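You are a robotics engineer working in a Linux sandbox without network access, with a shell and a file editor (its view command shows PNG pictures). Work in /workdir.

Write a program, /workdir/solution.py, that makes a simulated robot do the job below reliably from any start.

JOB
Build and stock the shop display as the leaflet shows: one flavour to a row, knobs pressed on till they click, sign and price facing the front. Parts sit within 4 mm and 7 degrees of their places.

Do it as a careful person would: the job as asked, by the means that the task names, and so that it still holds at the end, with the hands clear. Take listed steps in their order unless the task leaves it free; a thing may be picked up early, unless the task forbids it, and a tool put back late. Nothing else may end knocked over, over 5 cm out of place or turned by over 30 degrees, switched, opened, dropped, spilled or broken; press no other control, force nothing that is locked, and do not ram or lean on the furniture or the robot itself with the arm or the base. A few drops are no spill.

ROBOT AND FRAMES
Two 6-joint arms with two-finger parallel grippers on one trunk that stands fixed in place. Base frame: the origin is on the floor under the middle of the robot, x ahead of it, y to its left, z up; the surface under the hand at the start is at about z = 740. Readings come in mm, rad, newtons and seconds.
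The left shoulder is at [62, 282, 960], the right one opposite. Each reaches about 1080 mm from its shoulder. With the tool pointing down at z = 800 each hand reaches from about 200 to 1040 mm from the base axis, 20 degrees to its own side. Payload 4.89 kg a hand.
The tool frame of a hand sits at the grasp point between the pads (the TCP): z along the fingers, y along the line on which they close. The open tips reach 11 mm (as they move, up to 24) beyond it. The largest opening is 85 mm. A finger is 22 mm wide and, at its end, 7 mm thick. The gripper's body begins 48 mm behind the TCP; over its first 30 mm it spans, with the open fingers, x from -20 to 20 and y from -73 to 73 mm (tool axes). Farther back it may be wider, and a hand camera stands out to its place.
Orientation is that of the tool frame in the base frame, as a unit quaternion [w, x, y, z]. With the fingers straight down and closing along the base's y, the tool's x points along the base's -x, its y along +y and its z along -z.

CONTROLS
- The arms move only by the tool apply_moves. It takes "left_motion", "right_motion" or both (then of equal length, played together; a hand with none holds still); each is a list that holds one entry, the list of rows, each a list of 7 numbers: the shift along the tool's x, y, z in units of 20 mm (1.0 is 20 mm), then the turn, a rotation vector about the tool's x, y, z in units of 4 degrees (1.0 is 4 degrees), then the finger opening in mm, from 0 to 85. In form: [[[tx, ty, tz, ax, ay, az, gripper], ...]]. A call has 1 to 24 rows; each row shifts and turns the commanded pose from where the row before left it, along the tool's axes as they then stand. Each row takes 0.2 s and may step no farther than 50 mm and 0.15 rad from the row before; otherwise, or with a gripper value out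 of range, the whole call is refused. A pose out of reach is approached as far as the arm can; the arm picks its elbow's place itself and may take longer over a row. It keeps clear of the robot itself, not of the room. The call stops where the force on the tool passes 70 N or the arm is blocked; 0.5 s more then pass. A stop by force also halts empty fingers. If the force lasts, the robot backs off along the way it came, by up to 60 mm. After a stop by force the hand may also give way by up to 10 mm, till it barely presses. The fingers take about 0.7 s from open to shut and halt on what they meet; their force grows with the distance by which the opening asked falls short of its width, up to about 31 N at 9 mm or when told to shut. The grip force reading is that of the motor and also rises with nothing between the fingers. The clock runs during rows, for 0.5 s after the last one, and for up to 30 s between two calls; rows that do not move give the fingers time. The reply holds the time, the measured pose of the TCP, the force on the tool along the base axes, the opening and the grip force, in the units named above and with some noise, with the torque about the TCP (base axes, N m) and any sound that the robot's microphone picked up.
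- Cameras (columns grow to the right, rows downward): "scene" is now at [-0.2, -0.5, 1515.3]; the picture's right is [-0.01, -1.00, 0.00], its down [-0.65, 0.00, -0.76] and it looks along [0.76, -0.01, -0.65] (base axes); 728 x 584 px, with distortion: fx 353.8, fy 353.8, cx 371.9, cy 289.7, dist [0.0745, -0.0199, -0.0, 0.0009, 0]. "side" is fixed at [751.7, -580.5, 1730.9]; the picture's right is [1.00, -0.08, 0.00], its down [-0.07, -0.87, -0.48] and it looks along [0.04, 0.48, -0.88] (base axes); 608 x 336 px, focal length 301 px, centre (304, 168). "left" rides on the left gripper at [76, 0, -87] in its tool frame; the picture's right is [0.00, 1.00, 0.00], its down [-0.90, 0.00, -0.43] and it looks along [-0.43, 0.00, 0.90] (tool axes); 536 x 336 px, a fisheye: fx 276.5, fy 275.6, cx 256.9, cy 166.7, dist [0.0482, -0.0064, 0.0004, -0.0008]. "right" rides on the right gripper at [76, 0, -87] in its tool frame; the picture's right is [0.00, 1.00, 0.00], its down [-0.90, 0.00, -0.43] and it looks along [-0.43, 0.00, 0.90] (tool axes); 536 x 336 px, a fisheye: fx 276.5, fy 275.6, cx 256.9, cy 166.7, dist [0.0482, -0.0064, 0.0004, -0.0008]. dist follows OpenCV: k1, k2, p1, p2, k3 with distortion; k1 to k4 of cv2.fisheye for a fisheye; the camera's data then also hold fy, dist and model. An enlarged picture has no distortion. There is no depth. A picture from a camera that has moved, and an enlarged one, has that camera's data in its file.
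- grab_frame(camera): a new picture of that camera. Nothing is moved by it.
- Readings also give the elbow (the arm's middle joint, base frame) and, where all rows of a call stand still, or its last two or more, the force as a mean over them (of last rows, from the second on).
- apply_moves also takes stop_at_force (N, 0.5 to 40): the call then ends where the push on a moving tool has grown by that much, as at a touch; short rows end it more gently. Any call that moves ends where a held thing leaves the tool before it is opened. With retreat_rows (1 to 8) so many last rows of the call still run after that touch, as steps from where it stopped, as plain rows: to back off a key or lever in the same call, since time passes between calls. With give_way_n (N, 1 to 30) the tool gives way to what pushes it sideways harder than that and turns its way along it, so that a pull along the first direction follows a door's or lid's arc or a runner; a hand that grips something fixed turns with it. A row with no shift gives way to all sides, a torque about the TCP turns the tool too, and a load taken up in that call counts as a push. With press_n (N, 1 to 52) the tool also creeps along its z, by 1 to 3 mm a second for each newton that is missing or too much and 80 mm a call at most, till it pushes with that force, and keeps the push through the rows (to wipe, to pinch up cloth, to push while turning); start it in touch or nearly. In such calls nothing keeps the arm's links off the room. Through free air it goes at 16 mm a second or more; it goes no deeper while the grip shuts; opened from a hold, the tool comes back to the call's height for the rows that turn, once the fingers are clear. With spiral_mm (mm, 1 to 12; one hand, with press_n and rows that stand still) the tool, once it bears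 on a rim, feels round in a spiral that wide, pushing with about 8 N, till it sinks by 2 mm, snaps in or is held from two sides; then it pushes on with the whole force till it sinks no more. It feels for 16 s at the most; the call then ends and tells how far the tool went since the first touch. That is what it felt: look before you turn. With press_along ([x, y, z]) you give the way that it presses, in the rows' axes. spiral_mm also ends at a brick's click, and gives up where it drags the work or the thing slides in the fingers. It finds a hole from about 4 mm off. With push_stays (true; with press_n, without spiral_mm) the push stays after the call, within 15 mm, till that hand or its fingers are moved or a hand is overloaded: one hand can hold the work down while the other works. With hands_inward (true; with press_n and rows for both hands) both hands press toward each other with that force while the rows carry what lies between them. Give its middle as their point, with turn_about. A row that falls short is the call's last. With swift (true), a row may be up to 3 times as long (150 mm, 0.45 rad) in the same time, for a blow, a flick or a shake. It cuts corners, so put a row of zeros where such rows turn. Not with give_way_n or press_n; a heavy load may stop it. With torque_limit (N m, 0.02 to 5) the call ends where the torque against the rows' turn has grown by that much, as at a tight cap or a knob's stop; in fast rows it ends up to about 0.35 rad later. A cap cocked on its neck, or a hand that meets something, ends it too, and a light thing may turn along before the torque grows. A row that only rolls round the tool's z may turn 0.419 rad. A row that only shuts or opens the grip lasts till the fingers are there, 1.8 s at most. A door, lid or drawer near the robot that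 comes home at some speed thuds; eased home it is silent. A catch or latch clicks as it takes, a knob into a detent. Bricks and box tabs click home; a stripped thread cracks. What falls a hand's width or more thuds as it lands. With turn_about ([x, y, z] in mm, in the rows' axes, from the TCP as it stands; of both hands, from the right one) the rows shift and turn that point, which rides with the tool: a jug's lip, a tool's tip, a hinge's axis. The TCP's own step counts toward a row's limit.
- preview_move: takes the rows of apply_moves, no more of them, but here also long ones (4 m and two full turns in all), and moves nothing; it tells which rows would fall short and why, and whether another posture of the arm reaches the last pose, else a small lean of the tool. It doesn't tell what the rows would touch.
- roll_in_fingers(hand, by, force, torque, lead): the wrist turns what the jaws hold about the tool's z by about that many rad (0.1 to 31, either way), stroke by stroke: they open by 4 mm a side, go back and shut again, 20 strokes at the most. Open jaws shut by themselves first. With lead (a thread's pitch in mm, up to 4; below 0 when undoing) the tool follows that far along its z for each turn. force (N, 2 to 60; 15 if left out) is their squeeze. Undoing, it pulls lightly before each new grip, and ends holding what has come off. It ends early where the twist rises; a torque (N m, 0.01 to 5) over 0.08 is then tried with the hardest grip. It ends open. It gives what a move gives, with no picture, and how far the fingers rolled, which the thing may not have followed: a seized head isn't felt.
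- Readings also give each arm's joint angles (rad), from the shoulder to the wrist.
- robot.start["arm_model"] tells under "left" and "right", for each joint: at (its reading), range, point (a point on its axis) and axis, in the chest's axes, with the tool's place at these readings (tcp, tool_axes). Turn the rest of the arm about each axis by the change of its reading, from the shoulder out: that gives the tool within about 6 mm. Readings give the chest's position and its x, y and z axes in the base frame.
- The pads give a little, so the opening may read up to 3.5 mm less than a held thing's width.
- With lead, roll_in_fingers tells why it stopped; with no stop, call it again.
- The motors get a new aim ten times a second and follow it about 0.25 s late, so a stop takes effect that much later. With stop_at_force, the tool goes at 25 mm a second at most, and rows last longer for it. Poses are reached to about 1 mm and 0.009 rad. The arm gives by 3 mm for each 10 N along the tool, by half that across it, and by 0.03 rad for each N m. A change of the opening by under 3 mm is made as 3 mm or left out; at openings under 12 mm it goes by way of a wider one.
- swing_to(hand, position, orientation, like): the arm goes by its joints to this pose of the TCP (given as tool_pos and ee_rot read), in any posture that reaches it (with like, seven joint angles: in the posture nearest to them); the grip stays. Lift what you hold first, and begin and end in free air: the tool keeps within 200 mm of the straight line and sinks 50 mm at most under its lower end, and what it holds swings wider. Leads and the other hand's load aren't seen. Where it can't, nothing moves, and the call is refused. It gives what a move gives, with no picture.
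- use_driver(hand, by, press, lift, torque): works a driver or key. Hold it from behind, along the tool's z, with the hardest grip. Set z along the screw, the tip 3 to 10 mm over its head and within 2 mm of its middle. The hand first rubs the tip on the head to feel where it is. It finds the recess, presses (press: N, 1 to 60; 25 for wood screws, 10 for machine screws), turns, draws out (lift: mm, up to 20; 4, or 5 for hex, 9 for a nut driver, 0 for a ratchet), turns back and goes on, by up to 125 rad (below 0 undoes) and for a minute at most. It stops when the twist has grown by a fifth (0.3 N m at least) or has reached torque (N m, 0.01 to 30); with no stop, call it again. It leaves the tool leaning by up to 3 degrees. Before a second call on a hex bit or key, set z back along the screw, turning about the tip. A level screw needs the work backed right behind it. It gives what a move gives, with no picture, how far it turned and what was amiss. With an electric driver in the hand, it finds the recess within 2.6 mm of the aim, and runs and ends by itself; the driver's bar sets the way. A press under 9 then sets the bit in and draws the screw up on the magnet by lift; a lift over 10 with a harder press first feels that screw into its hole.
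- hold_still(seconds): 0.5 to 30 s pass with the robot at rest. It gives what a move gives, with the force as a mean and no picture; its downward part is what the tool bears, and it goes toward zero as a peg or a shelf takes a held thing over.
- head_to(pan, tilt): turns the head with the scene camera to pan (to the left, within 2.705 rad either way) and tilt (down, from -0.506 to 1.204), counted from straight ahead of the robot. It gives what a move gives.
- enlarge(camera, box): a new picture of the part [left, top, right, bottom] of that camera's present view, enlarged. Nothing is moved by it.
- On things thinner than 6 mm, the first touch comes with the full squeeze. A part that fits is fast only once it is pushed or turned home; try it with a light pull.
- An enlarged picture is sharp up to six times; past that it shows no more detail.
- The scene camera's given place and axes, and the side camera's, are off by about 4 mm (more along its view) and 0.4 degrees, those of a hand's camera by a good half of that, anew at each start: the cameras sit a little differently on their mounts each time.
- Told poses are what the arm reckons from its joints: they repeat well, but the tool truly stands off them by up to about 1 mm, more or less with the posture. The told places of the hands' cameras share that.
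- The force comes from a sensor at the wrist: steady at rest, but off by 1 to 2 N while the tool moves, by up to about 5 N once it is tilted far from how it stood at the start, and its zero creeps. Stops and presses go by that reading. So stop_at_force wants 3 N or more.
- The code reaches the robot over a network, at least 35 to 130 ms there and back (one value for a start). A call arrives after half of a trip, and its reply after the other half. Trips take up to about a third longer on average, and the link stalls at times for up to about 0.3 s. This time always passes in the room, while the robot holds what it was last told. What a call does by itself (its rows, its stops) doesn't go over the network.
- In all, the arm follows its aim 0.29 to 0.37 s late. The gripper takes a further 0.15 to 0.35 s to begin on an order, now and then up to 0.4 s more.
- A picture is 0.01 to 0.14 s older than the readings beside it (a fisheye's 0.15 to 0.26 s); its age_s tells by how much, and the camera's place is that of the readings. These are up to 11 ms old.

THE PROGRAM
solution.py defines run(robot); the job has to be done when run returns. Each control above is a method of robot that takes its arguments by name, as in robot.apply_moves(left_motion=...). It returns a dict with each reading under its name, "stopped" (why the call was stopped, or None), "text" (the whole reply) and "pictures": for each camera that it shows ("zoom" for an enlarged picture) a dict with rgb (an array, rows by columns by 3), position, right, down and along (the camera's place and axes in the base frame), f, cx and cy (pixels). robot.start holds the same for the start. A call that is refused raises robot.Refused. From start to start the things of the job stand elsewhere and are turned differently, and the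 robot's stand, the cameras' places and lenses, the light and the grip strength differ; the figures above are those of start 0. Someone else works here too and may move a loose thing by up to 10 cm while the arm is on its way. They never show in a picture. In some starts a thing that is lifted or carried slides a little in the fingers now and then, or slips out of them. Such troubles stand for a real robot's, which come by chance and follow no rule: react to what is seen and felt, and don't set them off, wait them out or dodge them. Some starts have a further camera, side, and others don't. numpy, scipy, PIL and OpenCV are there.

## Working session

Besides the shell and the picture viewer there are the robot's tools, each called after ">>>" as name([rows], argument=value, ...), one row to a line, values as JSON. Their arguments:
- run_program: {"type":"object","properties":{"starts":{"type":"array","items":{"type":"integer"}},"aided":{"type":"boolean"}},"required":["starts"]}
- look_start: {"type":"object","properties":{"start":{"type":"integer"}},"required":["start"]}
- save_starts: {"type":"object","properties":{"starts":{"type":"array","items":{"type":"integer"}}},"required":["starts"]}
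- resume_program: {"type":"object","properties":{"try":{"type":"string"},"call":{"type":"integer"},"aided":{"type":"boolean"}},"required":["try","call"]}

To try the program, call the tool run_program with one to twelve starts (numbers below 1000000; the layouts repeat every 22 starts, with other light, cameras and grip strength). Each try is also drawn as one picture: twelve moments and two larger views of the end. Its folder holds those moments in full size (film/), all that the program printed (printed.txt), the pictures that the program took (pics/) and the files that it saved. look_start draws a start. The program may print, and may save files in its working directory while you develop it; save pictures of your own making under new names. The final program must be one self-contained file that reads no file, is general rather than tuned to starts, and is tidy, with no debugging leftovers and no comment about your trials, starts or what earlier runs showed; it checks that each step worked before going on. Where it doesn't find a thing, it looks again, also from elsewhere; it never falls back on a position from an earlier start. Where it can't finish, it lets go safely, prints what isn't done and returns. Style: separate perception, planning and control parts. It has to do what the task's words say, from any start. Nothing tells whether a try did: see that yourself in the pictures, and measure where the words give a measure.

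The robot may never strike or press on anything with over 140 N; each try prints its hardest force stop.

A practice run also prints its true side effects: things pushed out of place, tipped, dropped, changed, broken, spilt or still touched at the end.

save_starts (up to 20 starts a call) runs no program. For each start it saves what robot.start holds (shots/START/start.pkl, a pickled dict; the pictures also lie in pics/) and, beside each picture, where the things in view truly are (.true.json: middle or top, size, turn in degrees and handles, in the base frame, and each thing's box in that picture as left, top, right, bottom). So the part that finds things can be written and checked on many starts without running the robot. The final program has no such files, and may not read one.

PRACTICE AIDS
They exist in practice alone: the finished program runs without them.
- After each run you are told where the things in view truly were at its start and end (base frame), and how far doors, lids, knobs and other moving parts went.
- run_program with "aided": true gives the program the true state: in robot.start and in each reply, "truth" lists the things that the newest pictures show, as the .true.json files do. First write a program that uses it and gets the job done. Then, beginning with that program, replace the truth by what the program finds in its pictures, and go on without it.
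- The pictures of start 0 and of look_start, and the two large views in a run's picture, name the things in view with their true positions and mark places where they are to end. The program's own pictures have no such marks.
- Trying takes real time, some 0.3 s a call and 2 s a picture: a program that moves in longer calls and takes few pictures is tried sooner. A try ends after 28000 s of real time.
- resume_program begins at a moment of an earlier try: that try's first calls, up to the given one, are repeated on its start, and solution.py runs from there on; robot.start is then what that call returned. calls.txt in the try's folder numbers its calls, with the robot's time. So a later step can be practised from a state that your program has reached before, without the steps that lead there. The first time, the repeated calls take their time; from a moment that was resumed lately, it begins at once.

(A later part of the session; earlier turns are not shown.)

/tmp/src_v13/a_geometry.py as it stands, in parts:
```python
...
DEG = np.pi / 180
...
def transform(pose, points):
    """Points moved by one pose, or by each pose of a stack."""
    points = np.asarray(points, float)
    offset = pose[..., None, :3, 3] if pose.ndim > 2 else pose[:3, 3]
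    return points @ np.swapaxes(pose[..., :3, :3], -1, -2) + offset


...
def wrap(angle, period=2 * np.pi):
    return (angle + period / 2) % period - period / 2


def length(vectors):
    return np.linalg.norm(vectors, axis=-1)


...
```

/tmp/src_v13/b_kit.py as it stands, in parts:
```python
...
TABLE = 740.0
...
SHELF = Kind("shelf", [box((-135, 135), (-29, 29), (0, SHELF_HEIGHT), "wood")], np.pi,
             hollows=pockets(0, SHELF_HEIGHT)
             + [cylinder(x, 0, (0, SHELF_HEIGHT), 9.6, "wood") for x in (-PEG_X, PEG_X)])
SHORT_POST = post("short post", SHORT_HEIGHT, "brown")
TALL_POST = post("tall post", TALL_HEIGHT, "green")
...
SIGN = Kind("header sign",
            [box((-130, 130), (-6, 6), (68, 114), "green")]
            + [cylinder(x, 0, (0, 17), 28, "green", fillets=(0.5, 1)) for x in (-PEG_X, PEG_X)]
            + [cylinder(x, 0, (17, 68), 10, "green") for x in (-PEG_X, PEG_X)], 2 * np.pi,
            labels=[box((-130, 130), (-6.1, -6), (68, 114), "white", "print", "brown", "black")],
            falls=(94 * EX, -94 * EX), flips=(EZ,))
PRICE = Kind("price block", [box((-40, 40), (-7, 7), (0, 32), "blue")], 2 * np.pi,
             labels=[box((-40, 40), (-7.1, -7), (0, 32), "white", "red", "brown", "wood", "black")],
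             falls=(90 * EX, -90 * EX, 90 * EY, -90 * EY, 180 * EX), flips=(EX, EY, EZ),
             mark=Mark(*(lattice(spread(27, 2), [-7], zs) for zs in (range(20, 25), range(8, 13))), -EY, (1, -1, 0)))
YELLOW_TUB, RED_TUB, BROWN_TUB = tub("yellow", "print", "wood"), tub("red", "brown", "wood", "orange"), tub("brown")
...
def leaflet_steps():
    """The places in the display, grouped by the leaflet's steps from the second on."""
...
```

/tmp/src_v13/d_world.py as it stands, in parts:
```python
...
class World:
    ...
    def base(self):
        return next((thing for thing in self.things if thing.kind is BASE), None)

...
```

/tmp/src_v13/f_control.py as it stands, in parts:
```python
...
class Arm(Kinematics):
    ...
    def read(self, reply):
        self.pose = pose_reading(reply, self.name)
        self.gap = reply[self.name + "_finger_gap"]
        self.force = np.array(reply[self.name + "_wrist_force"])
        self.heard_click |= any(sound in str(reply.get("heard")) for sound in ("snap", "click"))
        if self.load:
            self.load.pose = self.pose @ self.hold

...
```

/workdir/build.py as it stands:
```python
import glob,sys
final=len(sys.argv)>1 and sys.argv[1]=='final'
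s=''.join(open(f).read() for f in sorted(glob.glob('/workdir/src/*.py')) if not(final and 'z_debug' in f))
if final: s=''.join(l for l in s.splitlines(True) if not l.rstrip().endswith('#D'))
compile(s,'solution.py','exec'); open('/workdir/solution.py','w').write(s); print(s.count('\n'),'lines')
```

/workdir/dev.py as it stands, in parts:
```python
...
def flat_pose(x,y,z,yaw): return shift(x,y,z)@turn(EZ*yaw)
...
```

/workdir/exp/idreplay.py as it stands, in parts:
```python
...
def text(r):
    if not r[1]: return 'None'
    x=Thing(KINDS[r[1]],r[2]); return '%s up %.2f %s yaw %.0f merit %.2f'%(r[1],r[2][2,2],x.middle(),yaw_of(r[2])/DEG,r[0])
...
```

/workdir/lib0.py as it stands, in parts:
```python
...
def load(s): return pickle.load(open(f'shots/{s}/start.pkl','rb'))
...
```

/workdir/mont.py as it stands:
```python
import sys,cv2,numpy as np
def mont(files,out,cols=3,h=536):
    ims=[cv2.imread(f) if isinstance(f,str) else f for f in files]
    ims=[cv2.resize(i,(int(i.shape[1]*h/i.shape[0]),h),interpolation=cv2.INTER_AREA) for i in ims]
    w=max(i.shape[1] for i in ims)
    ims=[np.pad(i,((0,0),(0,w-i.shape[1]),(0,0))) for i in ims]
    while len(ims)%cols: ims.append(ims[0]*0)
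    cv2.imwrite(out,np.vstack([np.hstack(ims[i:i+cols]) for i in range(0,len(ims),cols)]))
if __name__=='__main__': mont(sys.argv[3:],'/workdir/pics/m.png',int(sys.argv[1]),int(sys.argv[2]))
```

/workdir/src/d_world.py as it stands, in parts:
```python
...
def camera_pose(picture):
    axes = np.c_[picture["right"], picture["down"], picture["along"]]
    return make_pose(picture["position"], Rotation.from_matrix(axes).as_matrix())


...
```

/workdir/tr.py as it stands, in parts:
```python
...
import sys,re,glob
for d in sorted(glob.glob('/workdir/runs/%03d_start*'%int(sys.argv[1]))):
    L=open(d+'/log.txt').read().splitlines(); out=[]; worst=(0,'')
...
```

View /workdir/runs/041_start335/film.png

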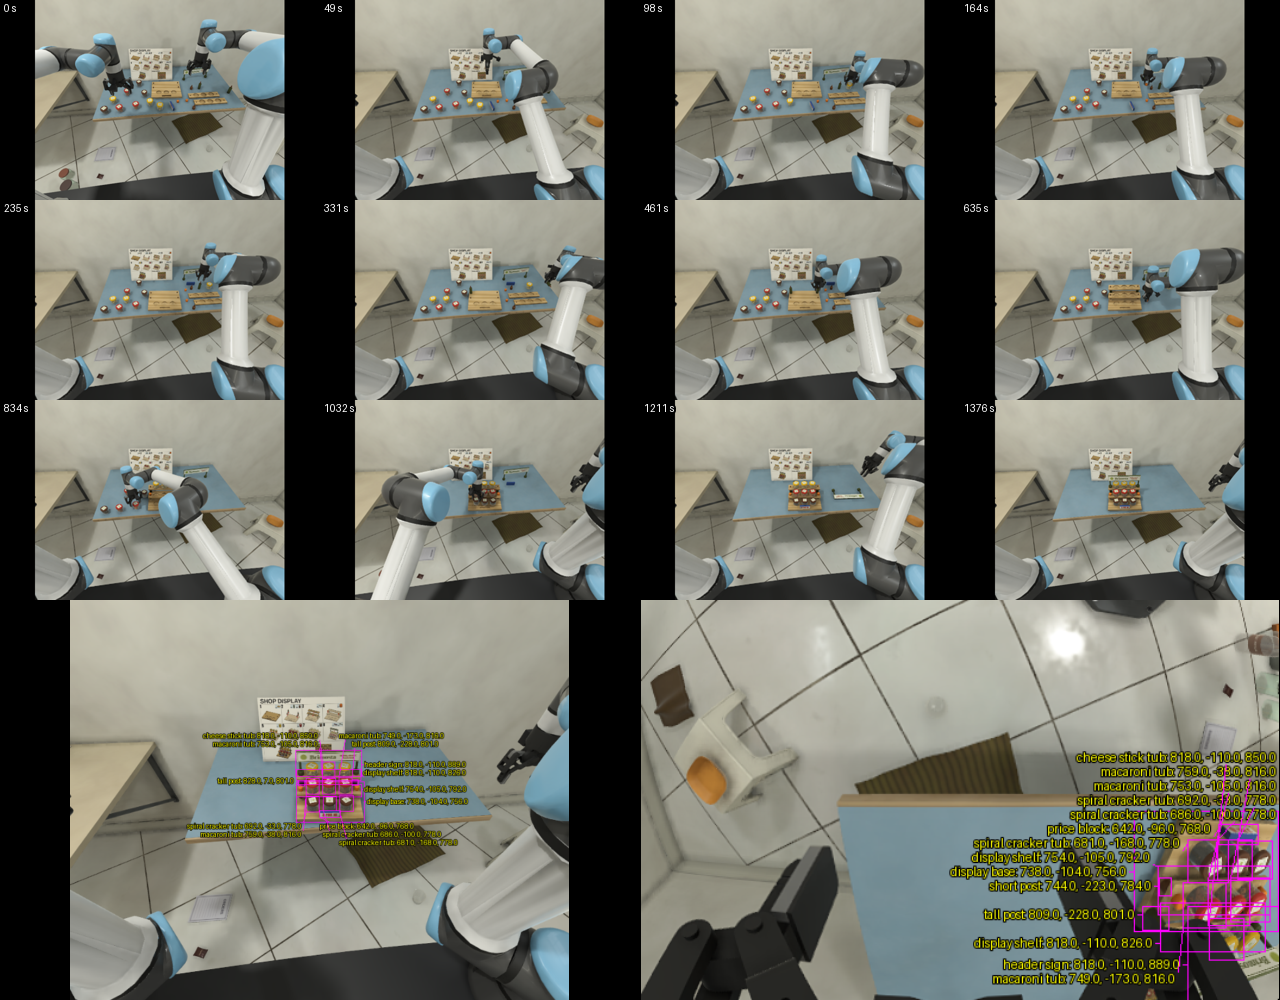

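```bash
cd /workdir && cat runs/041_start330/pics/568_zoom.json | head -c 600; echo; cat > exp/ends.py <<'EOF'
import sys,glob,json,cv2,numpy as np
from mont import mont
ims=[]
for d in sorted(glob.glob('runs/%03d_start*'%int(sys.argv[1]))):
    js=sorted(glob.glob(d+'/pics/*_zoom.json'),key=lambda f:int(f.split('/')[-1].split('_')[0]))
    heads=[j for j in js if json.load(open(j))['position'][2]>1450 and abs(json.load(open(j))['position'][0])<60]
    im=cv2.imread(heads[-1].replace('.json','.png')); cv2.putText(im,d.split('start')[1],(5,35),0,1.2,(0,0,255),2); ims.append(im)
    print(d,len(js),len(heads),heads[-1].split('/')[-1],js[-1].split('/')[-1],im.shape)
mont(ims,'/workdir/pics/m.png',4,420)
EOF
python3 -m exp.ends 41
```

```text
{"position": [702.4, -137.0, 1017.2], "right": [-0.9939, 0.1107, -0.001], "down": [0.0995, 0.8969, 0.4309], "along": [0.0486, 0.4282, -0.9024], "f": 302.8, "cx": 269.5, "cy": 268.1, "age_s": 0.211}
runs/041_start330 138 16 558_zoom.json 568_zoom.json (581, 728, 3)
runs/041_start331 134 16 570_zoom.json 579_zoom.json (581, 728, 3)
runs/041_start332 160 22 625_zoom.json 639_zoom.json (581, 728, 3)
runs/041_start333 150 16 630_zoom.json 645_zoom.json (581, 728, 3)
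runs/041_start334 157 22 627_zoom.json 636_zoom.json (581, 728, 3)
runs/041_start335 208 41 778_zoom.json 788_zoom.json (581, 728, 3)
runs/041_start336 151 23 616_zoom.json 625_zoom.json (581, 728, 3)
runs/041_start337 151 21 612_zoom.json 621_zoom.json (581, 728, 3)
runs/041_start338 146 16 650_zoom.json 660_zoom.json (581, 728, 3)
runs/041_start339 154 24 606_zoom.json 615_zoom.json (581, 728, 3)
runs/041_start340 154 25 650_zoom.json 656_zoom.json (581, 728, 3)
runs/041_start341 136 16 560_zoom.json 570_zoom.json (581, 728, 3)
```

View /workdir/pics/m.png

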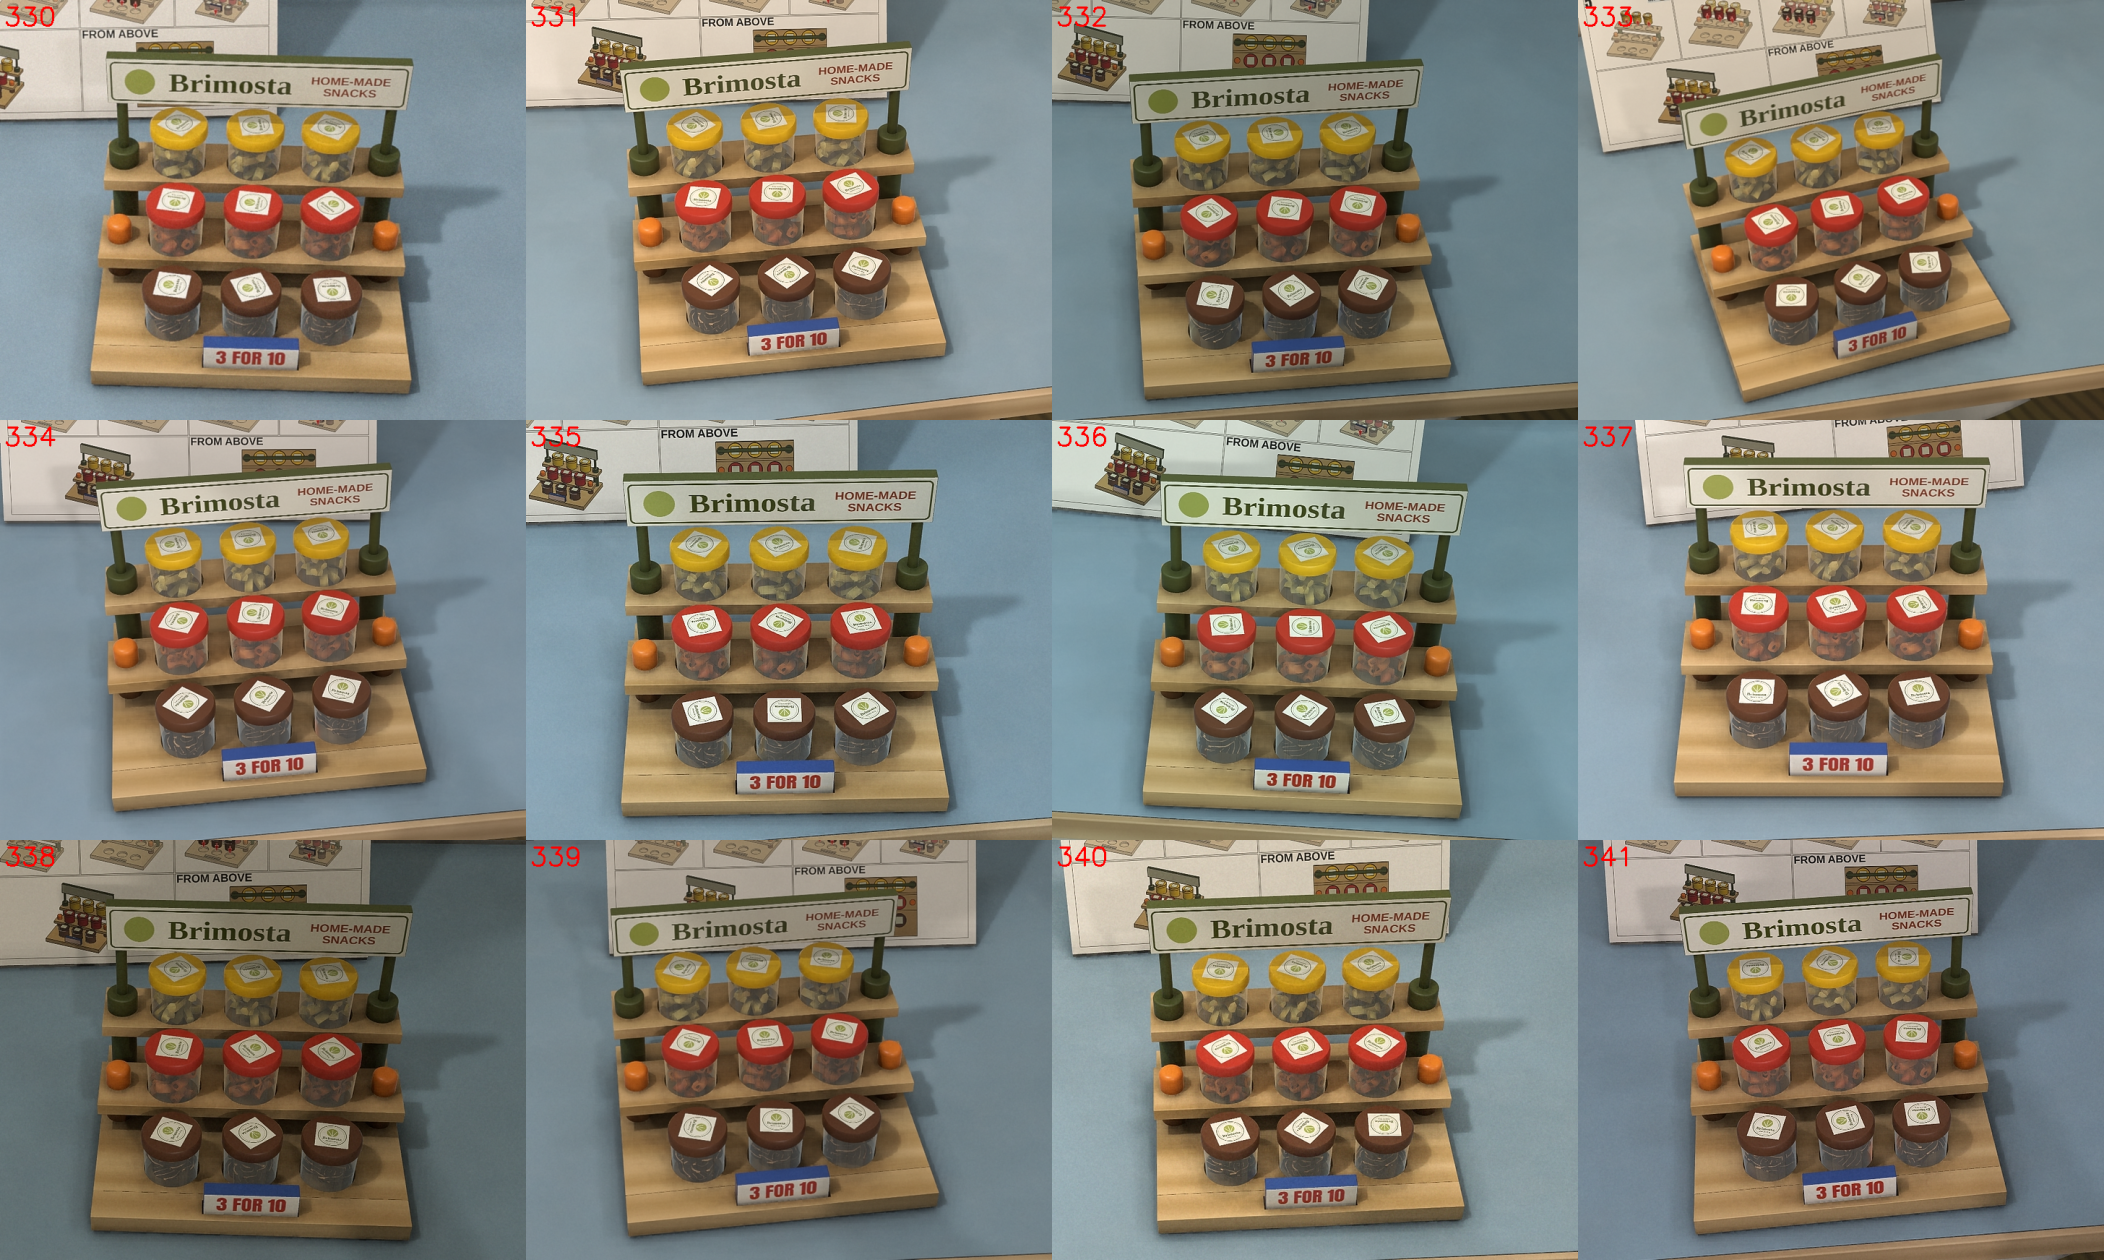

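```bash
cd /workdir && cat > exp/measure.py <<'EOF'
from dev import *
# base(x y yaw) | short short tall tall shelf shelf sign price | 3 brown 3 red 1 yellow  (x y [yaw])
def measure(text):
    places=[p for s in leaflet_steps() for p in s]
    kinds=[SHORT_POST]*2+[TALL_POST]*2+[SHELF]*2+[SIGN,PRICE]+[BROWN_TUB]*3+[RED_TUB]*3+[YELLOW_TUB]
    for line in text.strip().splitlines():
        name,rest=line.split(':'); items=[list(map(float,i.split())) for i in rest.split(',')]
        bx,by,byaw=items[0]; posts=np.array([i[:2] for i in items[1:5]])
        worst=None
        for d in np.linspace(-.5,.5,11):   # the told yaw is rounded to a degree
            B=flat_pose(bx,by,TABLE,(byaw+d)*DEG)
            offs=[min(length(transform(B@p.pose,k.middle)[:2]-i[:2]) for p in places if p.kind is k) for k,i in zip(kinds,items[1:])]
            if worst is None or np.sum(np.square(offs[:4]))<worst[0]: worst=(np.sum(np.square(offs[:4])),max(offs),kinds[int(np.argmax(offs))].name)
        turns=[abs(wrap((i[2]-byaw)*DEG,k.period))/DEG for k,i in zip(kinds,items[1:]) if len(i)>2]
        print(name,'worst offset %.1f mm (%s), worst turn %.0f deg'%(worst[1],worst[2],max(turns)))
if __name__=='__main__': measure(open(sys.argv[1]).read())
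EOF
cat > /tmp/r41.txt <<'EOF'
330: 761 -67 -93,771 -186,781 50,836 -189,847 47,843 -71 87,776 -67 87,842 -71 -93,664 -63 -92,713 3,710 -64,707 -132,776 -68,779 0,772 -134,839 -138
331: 765 -111 -91,782 7,778 -230,848 5,843 -231,846 -113 89,781 -112 89,846 -112 -91,667 -109 -91,714 -42,713 -178,714 -110,781 -111,779 -179,783 -44,846 -112
332: 729 -136 -90,744 -18,744 -254,810 -17,810 -254,744 -137 90,811 -136 -90,810 -136 -90,632 -136 -90,677 -136,678 -68,678 -204,744 -204,744 -69,744 -138,810 -136
333: 747 -124 -81,744 -5,780 -238,808 5,845 -228,827 -111 99,761 -121 99,827 -111 -81,651 -139 -81,707 -198,696 -133,685 -65,751 -55,760 -121,771 -189,838 -177
334: 752 -57 -90,766 62,768 -174,832 62,833 -174,833 -56 90,767 -56 91,832 -56 -90,655 -57 -90,700 11,701 -57,701 -126,766 12,767 -56,767 -124,833 -124
335: 738 -104 -94,762 13,744 -223,828 7,809 -228,818 -110 85,754 -105 85,818 -110 -94,642 -96 -94,686 -100,692 -33,681 -168,753 -105,749 -173,759 -38,818 -110
336: 779 -22 -89,797 -139,791 97,863 -138,857 98,860 -20 91,794 -21 -88,860 -19 -89,682 -23 -89,730 -91,728 -24,725 46,794 -21,791 48,796 -88,861 -87
337: 754 -67 -93,764 -185,775 50,840 47,830 -188,769 -68 88,835 -70 88,835 -70 -92,657 -62 -93,703 -65,700 -132,705 3,770 -67,767 -136,773 0,835 -69
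338: 762 -62 -91,780 57,775 -180,841 -181,845 54,844 -63 89,777 -61 89,843 -63 -91,665 -60 -91,711 8,712 -61,710 -128,777 -61,778 7,775 -130,842 -130
339: 758 -85 -86,781 -202,765 33,847 -197,830 38,839 -79 94,773 -84 94,838 -79 -86,661 -91 -86,701 -20,706 -89,711 -157,769 -17,773 -84,778 -153,839 -78
340: 754 -81 -90,768 37,769 -199,835 -198,834 37,835 -80 90,768 -81 90,835 -81 -89,657 -82 -90,702 -14,703 -80,703 -149,768 -80,767 -12,768 -148,836 -147
341: 739 -28 -89,757 -146,752 90,823 -144,817 92,820 -26 91,754 -28 91,820 -26 -89,642 -30 -88,687 38,687 -30,689 -97,755 -96,754 -28,752 40,818 43
EOF
python3 -m exp.measure /tmp/r41.txt
cat > exp/surveys.py <<'EOF'
import sys,glob,json,cv2,numpy as np
from mont import mont
ims=[]
for d in sorted(glob.glob('runs/%03d_start*'%int(sys.argv[1]))):
    js=sorted(glob.glob(d+'/pics/*_zoom.json'),key=lambda f:int(f.split('/')[-1].split('_')[0]))
    head=[json.load(open(j))['position'][2]>1450 for j in js]; fs=[json.load(open(j))['f'] for j in js]
    trip=[i for i in range(len(js)-2) if head[i] and head[i+1] and head[i+2] and abs(fs[i]-fs[0])<1 and abs(fs[i+1]-fs[1])<1]
    print(d,[js[i].split('/')[-1][:3] for i in trip])
    for i in trip[1:]:
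        row=[cv2.imread(js[k].replace('.json','.png')) for k in (i,i+1)]
        row=[cv2.resize(r,(r.shape[1]*400//r.shape[0],400)) for r in row]; im=np.hstack(row)
        cv2.putText(im,d.split('start')[1]+' #'+js[i].split('/')[-1][:3],(5,30),0,1,(0,0,255),2); ims.append(im)
mont(ims,'/workdir/pics/m.png',2,330)
EOF
python3 -m exp.surveys 41
```

```text
330 worst offset 1.8 mm (red tub), worst turn 1 deg
331 worst offset 1.7 mm (red tub), worst turn 0 deg
332 worst offset 2.0 mm (red tub), worst turn 0 deg
333 worst offset 1.9 mm (red tub), worst turn 0 deg
334 worst offset 1.1 mm (tall post), worst turn 1 deg
335 worst offset 1.4 mm (red tub), worst turn 1 deg
336 worst offset 2.0 mm (red tub), worst turn 1 deg
337 worst offset 1.5 mm (yellow tub), worst turn 1 deg
338 worst offset 1.7 mm (brown tub), worst turn 0 deg
339 worst offset 1.6 mm (brown tub), worst turn 0 deg
340 worst offset 1.9 mm (red tub), worst turn 1 deg
341 worst offset 1.3 mm (brown tub), worst turn 1 deg
runs/041_start330 ['004']
runs/041_start331 ['004']
runs/041_start332 ['004', '374']
runs/041_start333 ['004']
runs/041_start334 ['004', '031']
runs/041_start335 ['004', '170', '659', '731']
runs/041_start336 ['004', '031']
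runs/041_start337 ['004', '211']
runs/041_start338 ['004']
runs/041_start339 ['004', '030']
runs/041_start340 ['004', '497']
runs/041_start341 ['004']
```

View /workdir/pics/m.png

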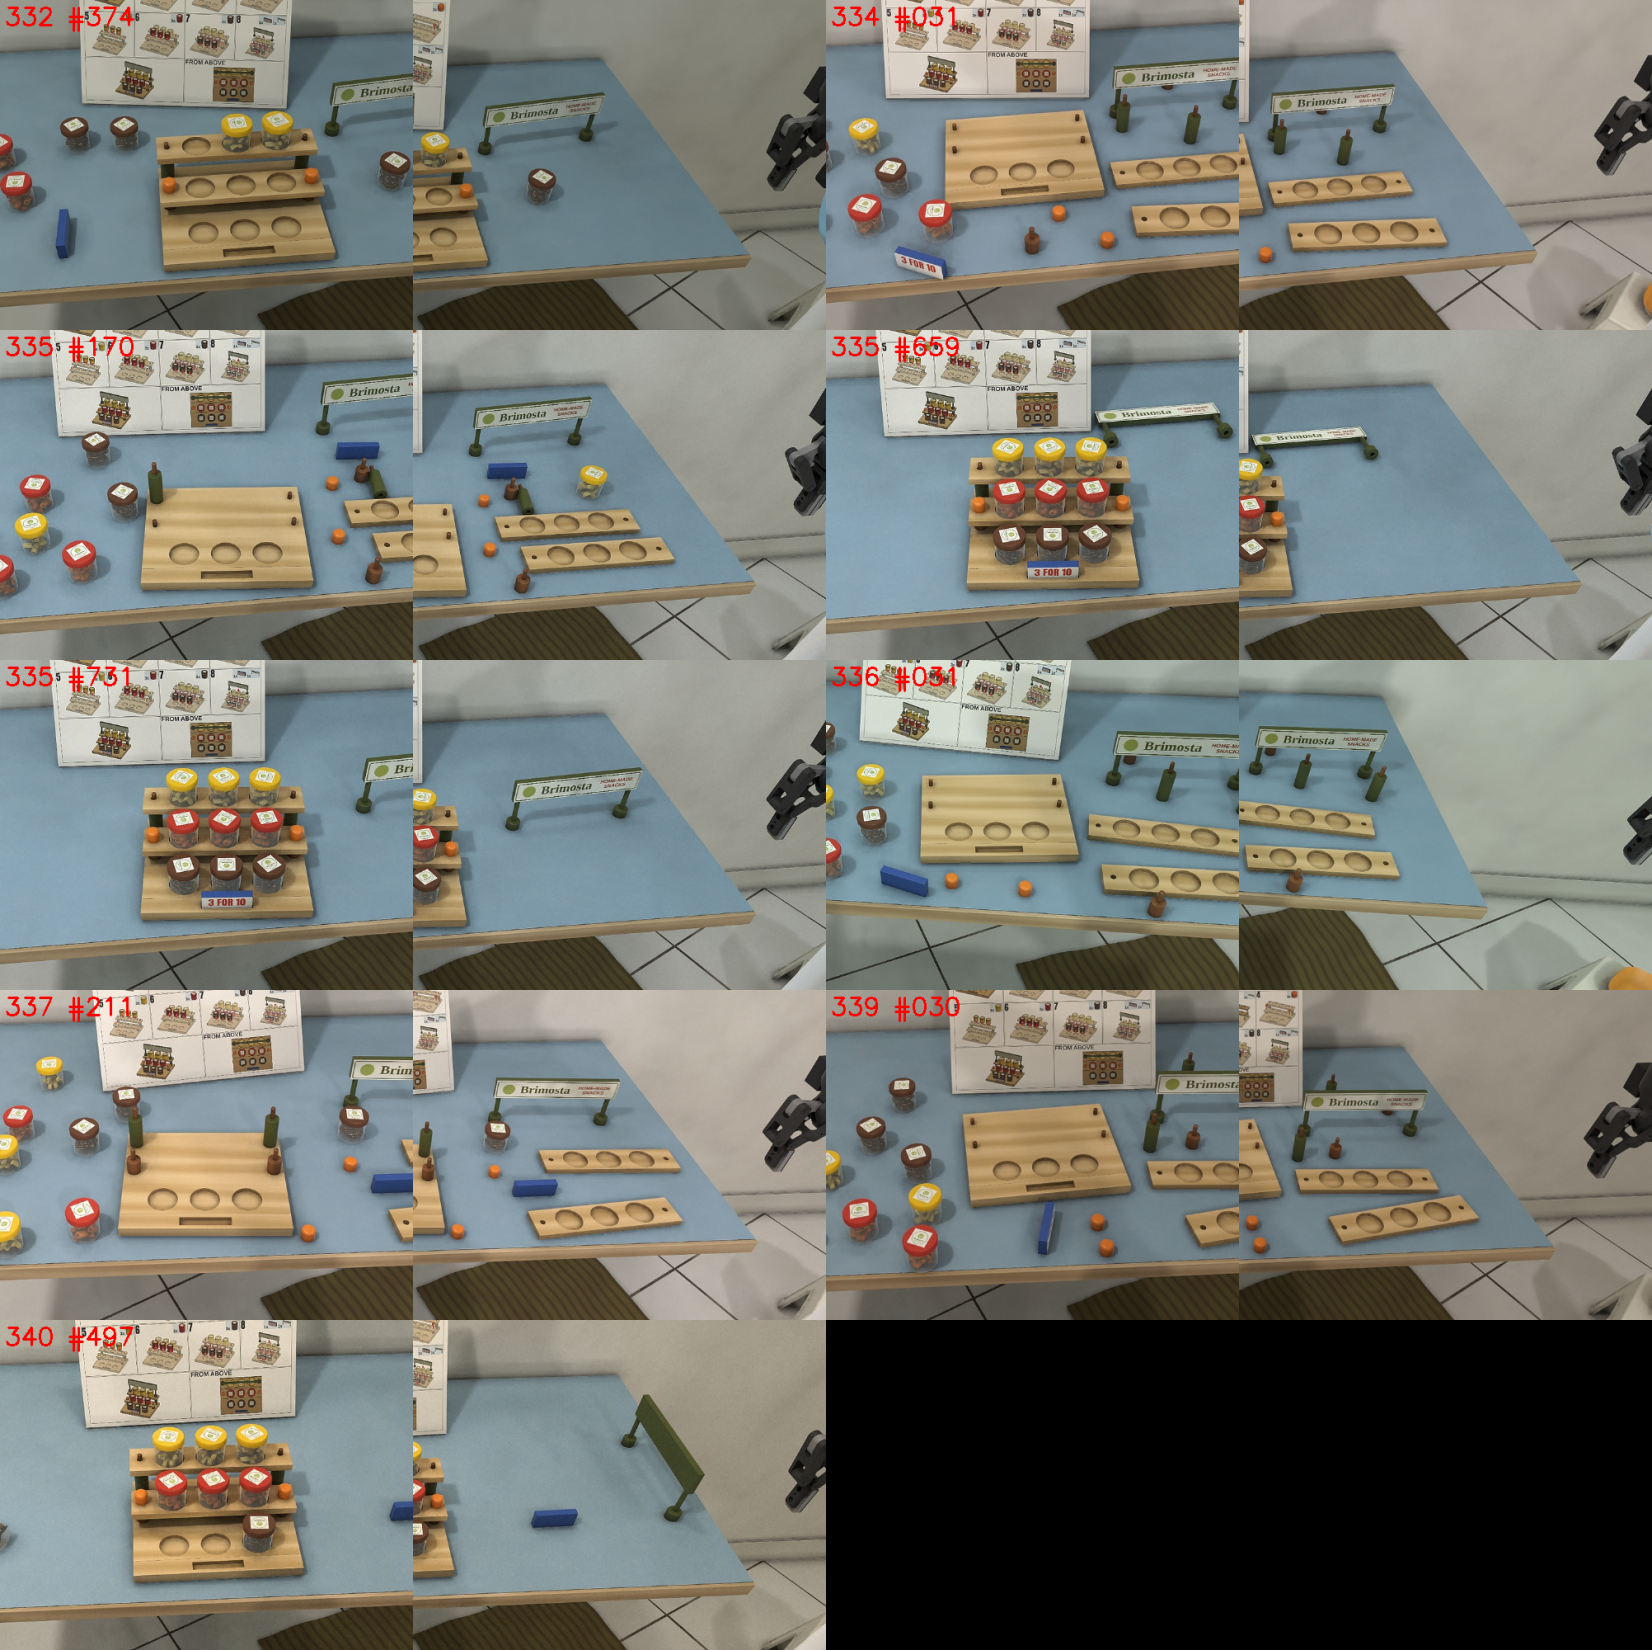

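```bash
cd /workdir
python3 build.py
```

```text
2880 lines
```

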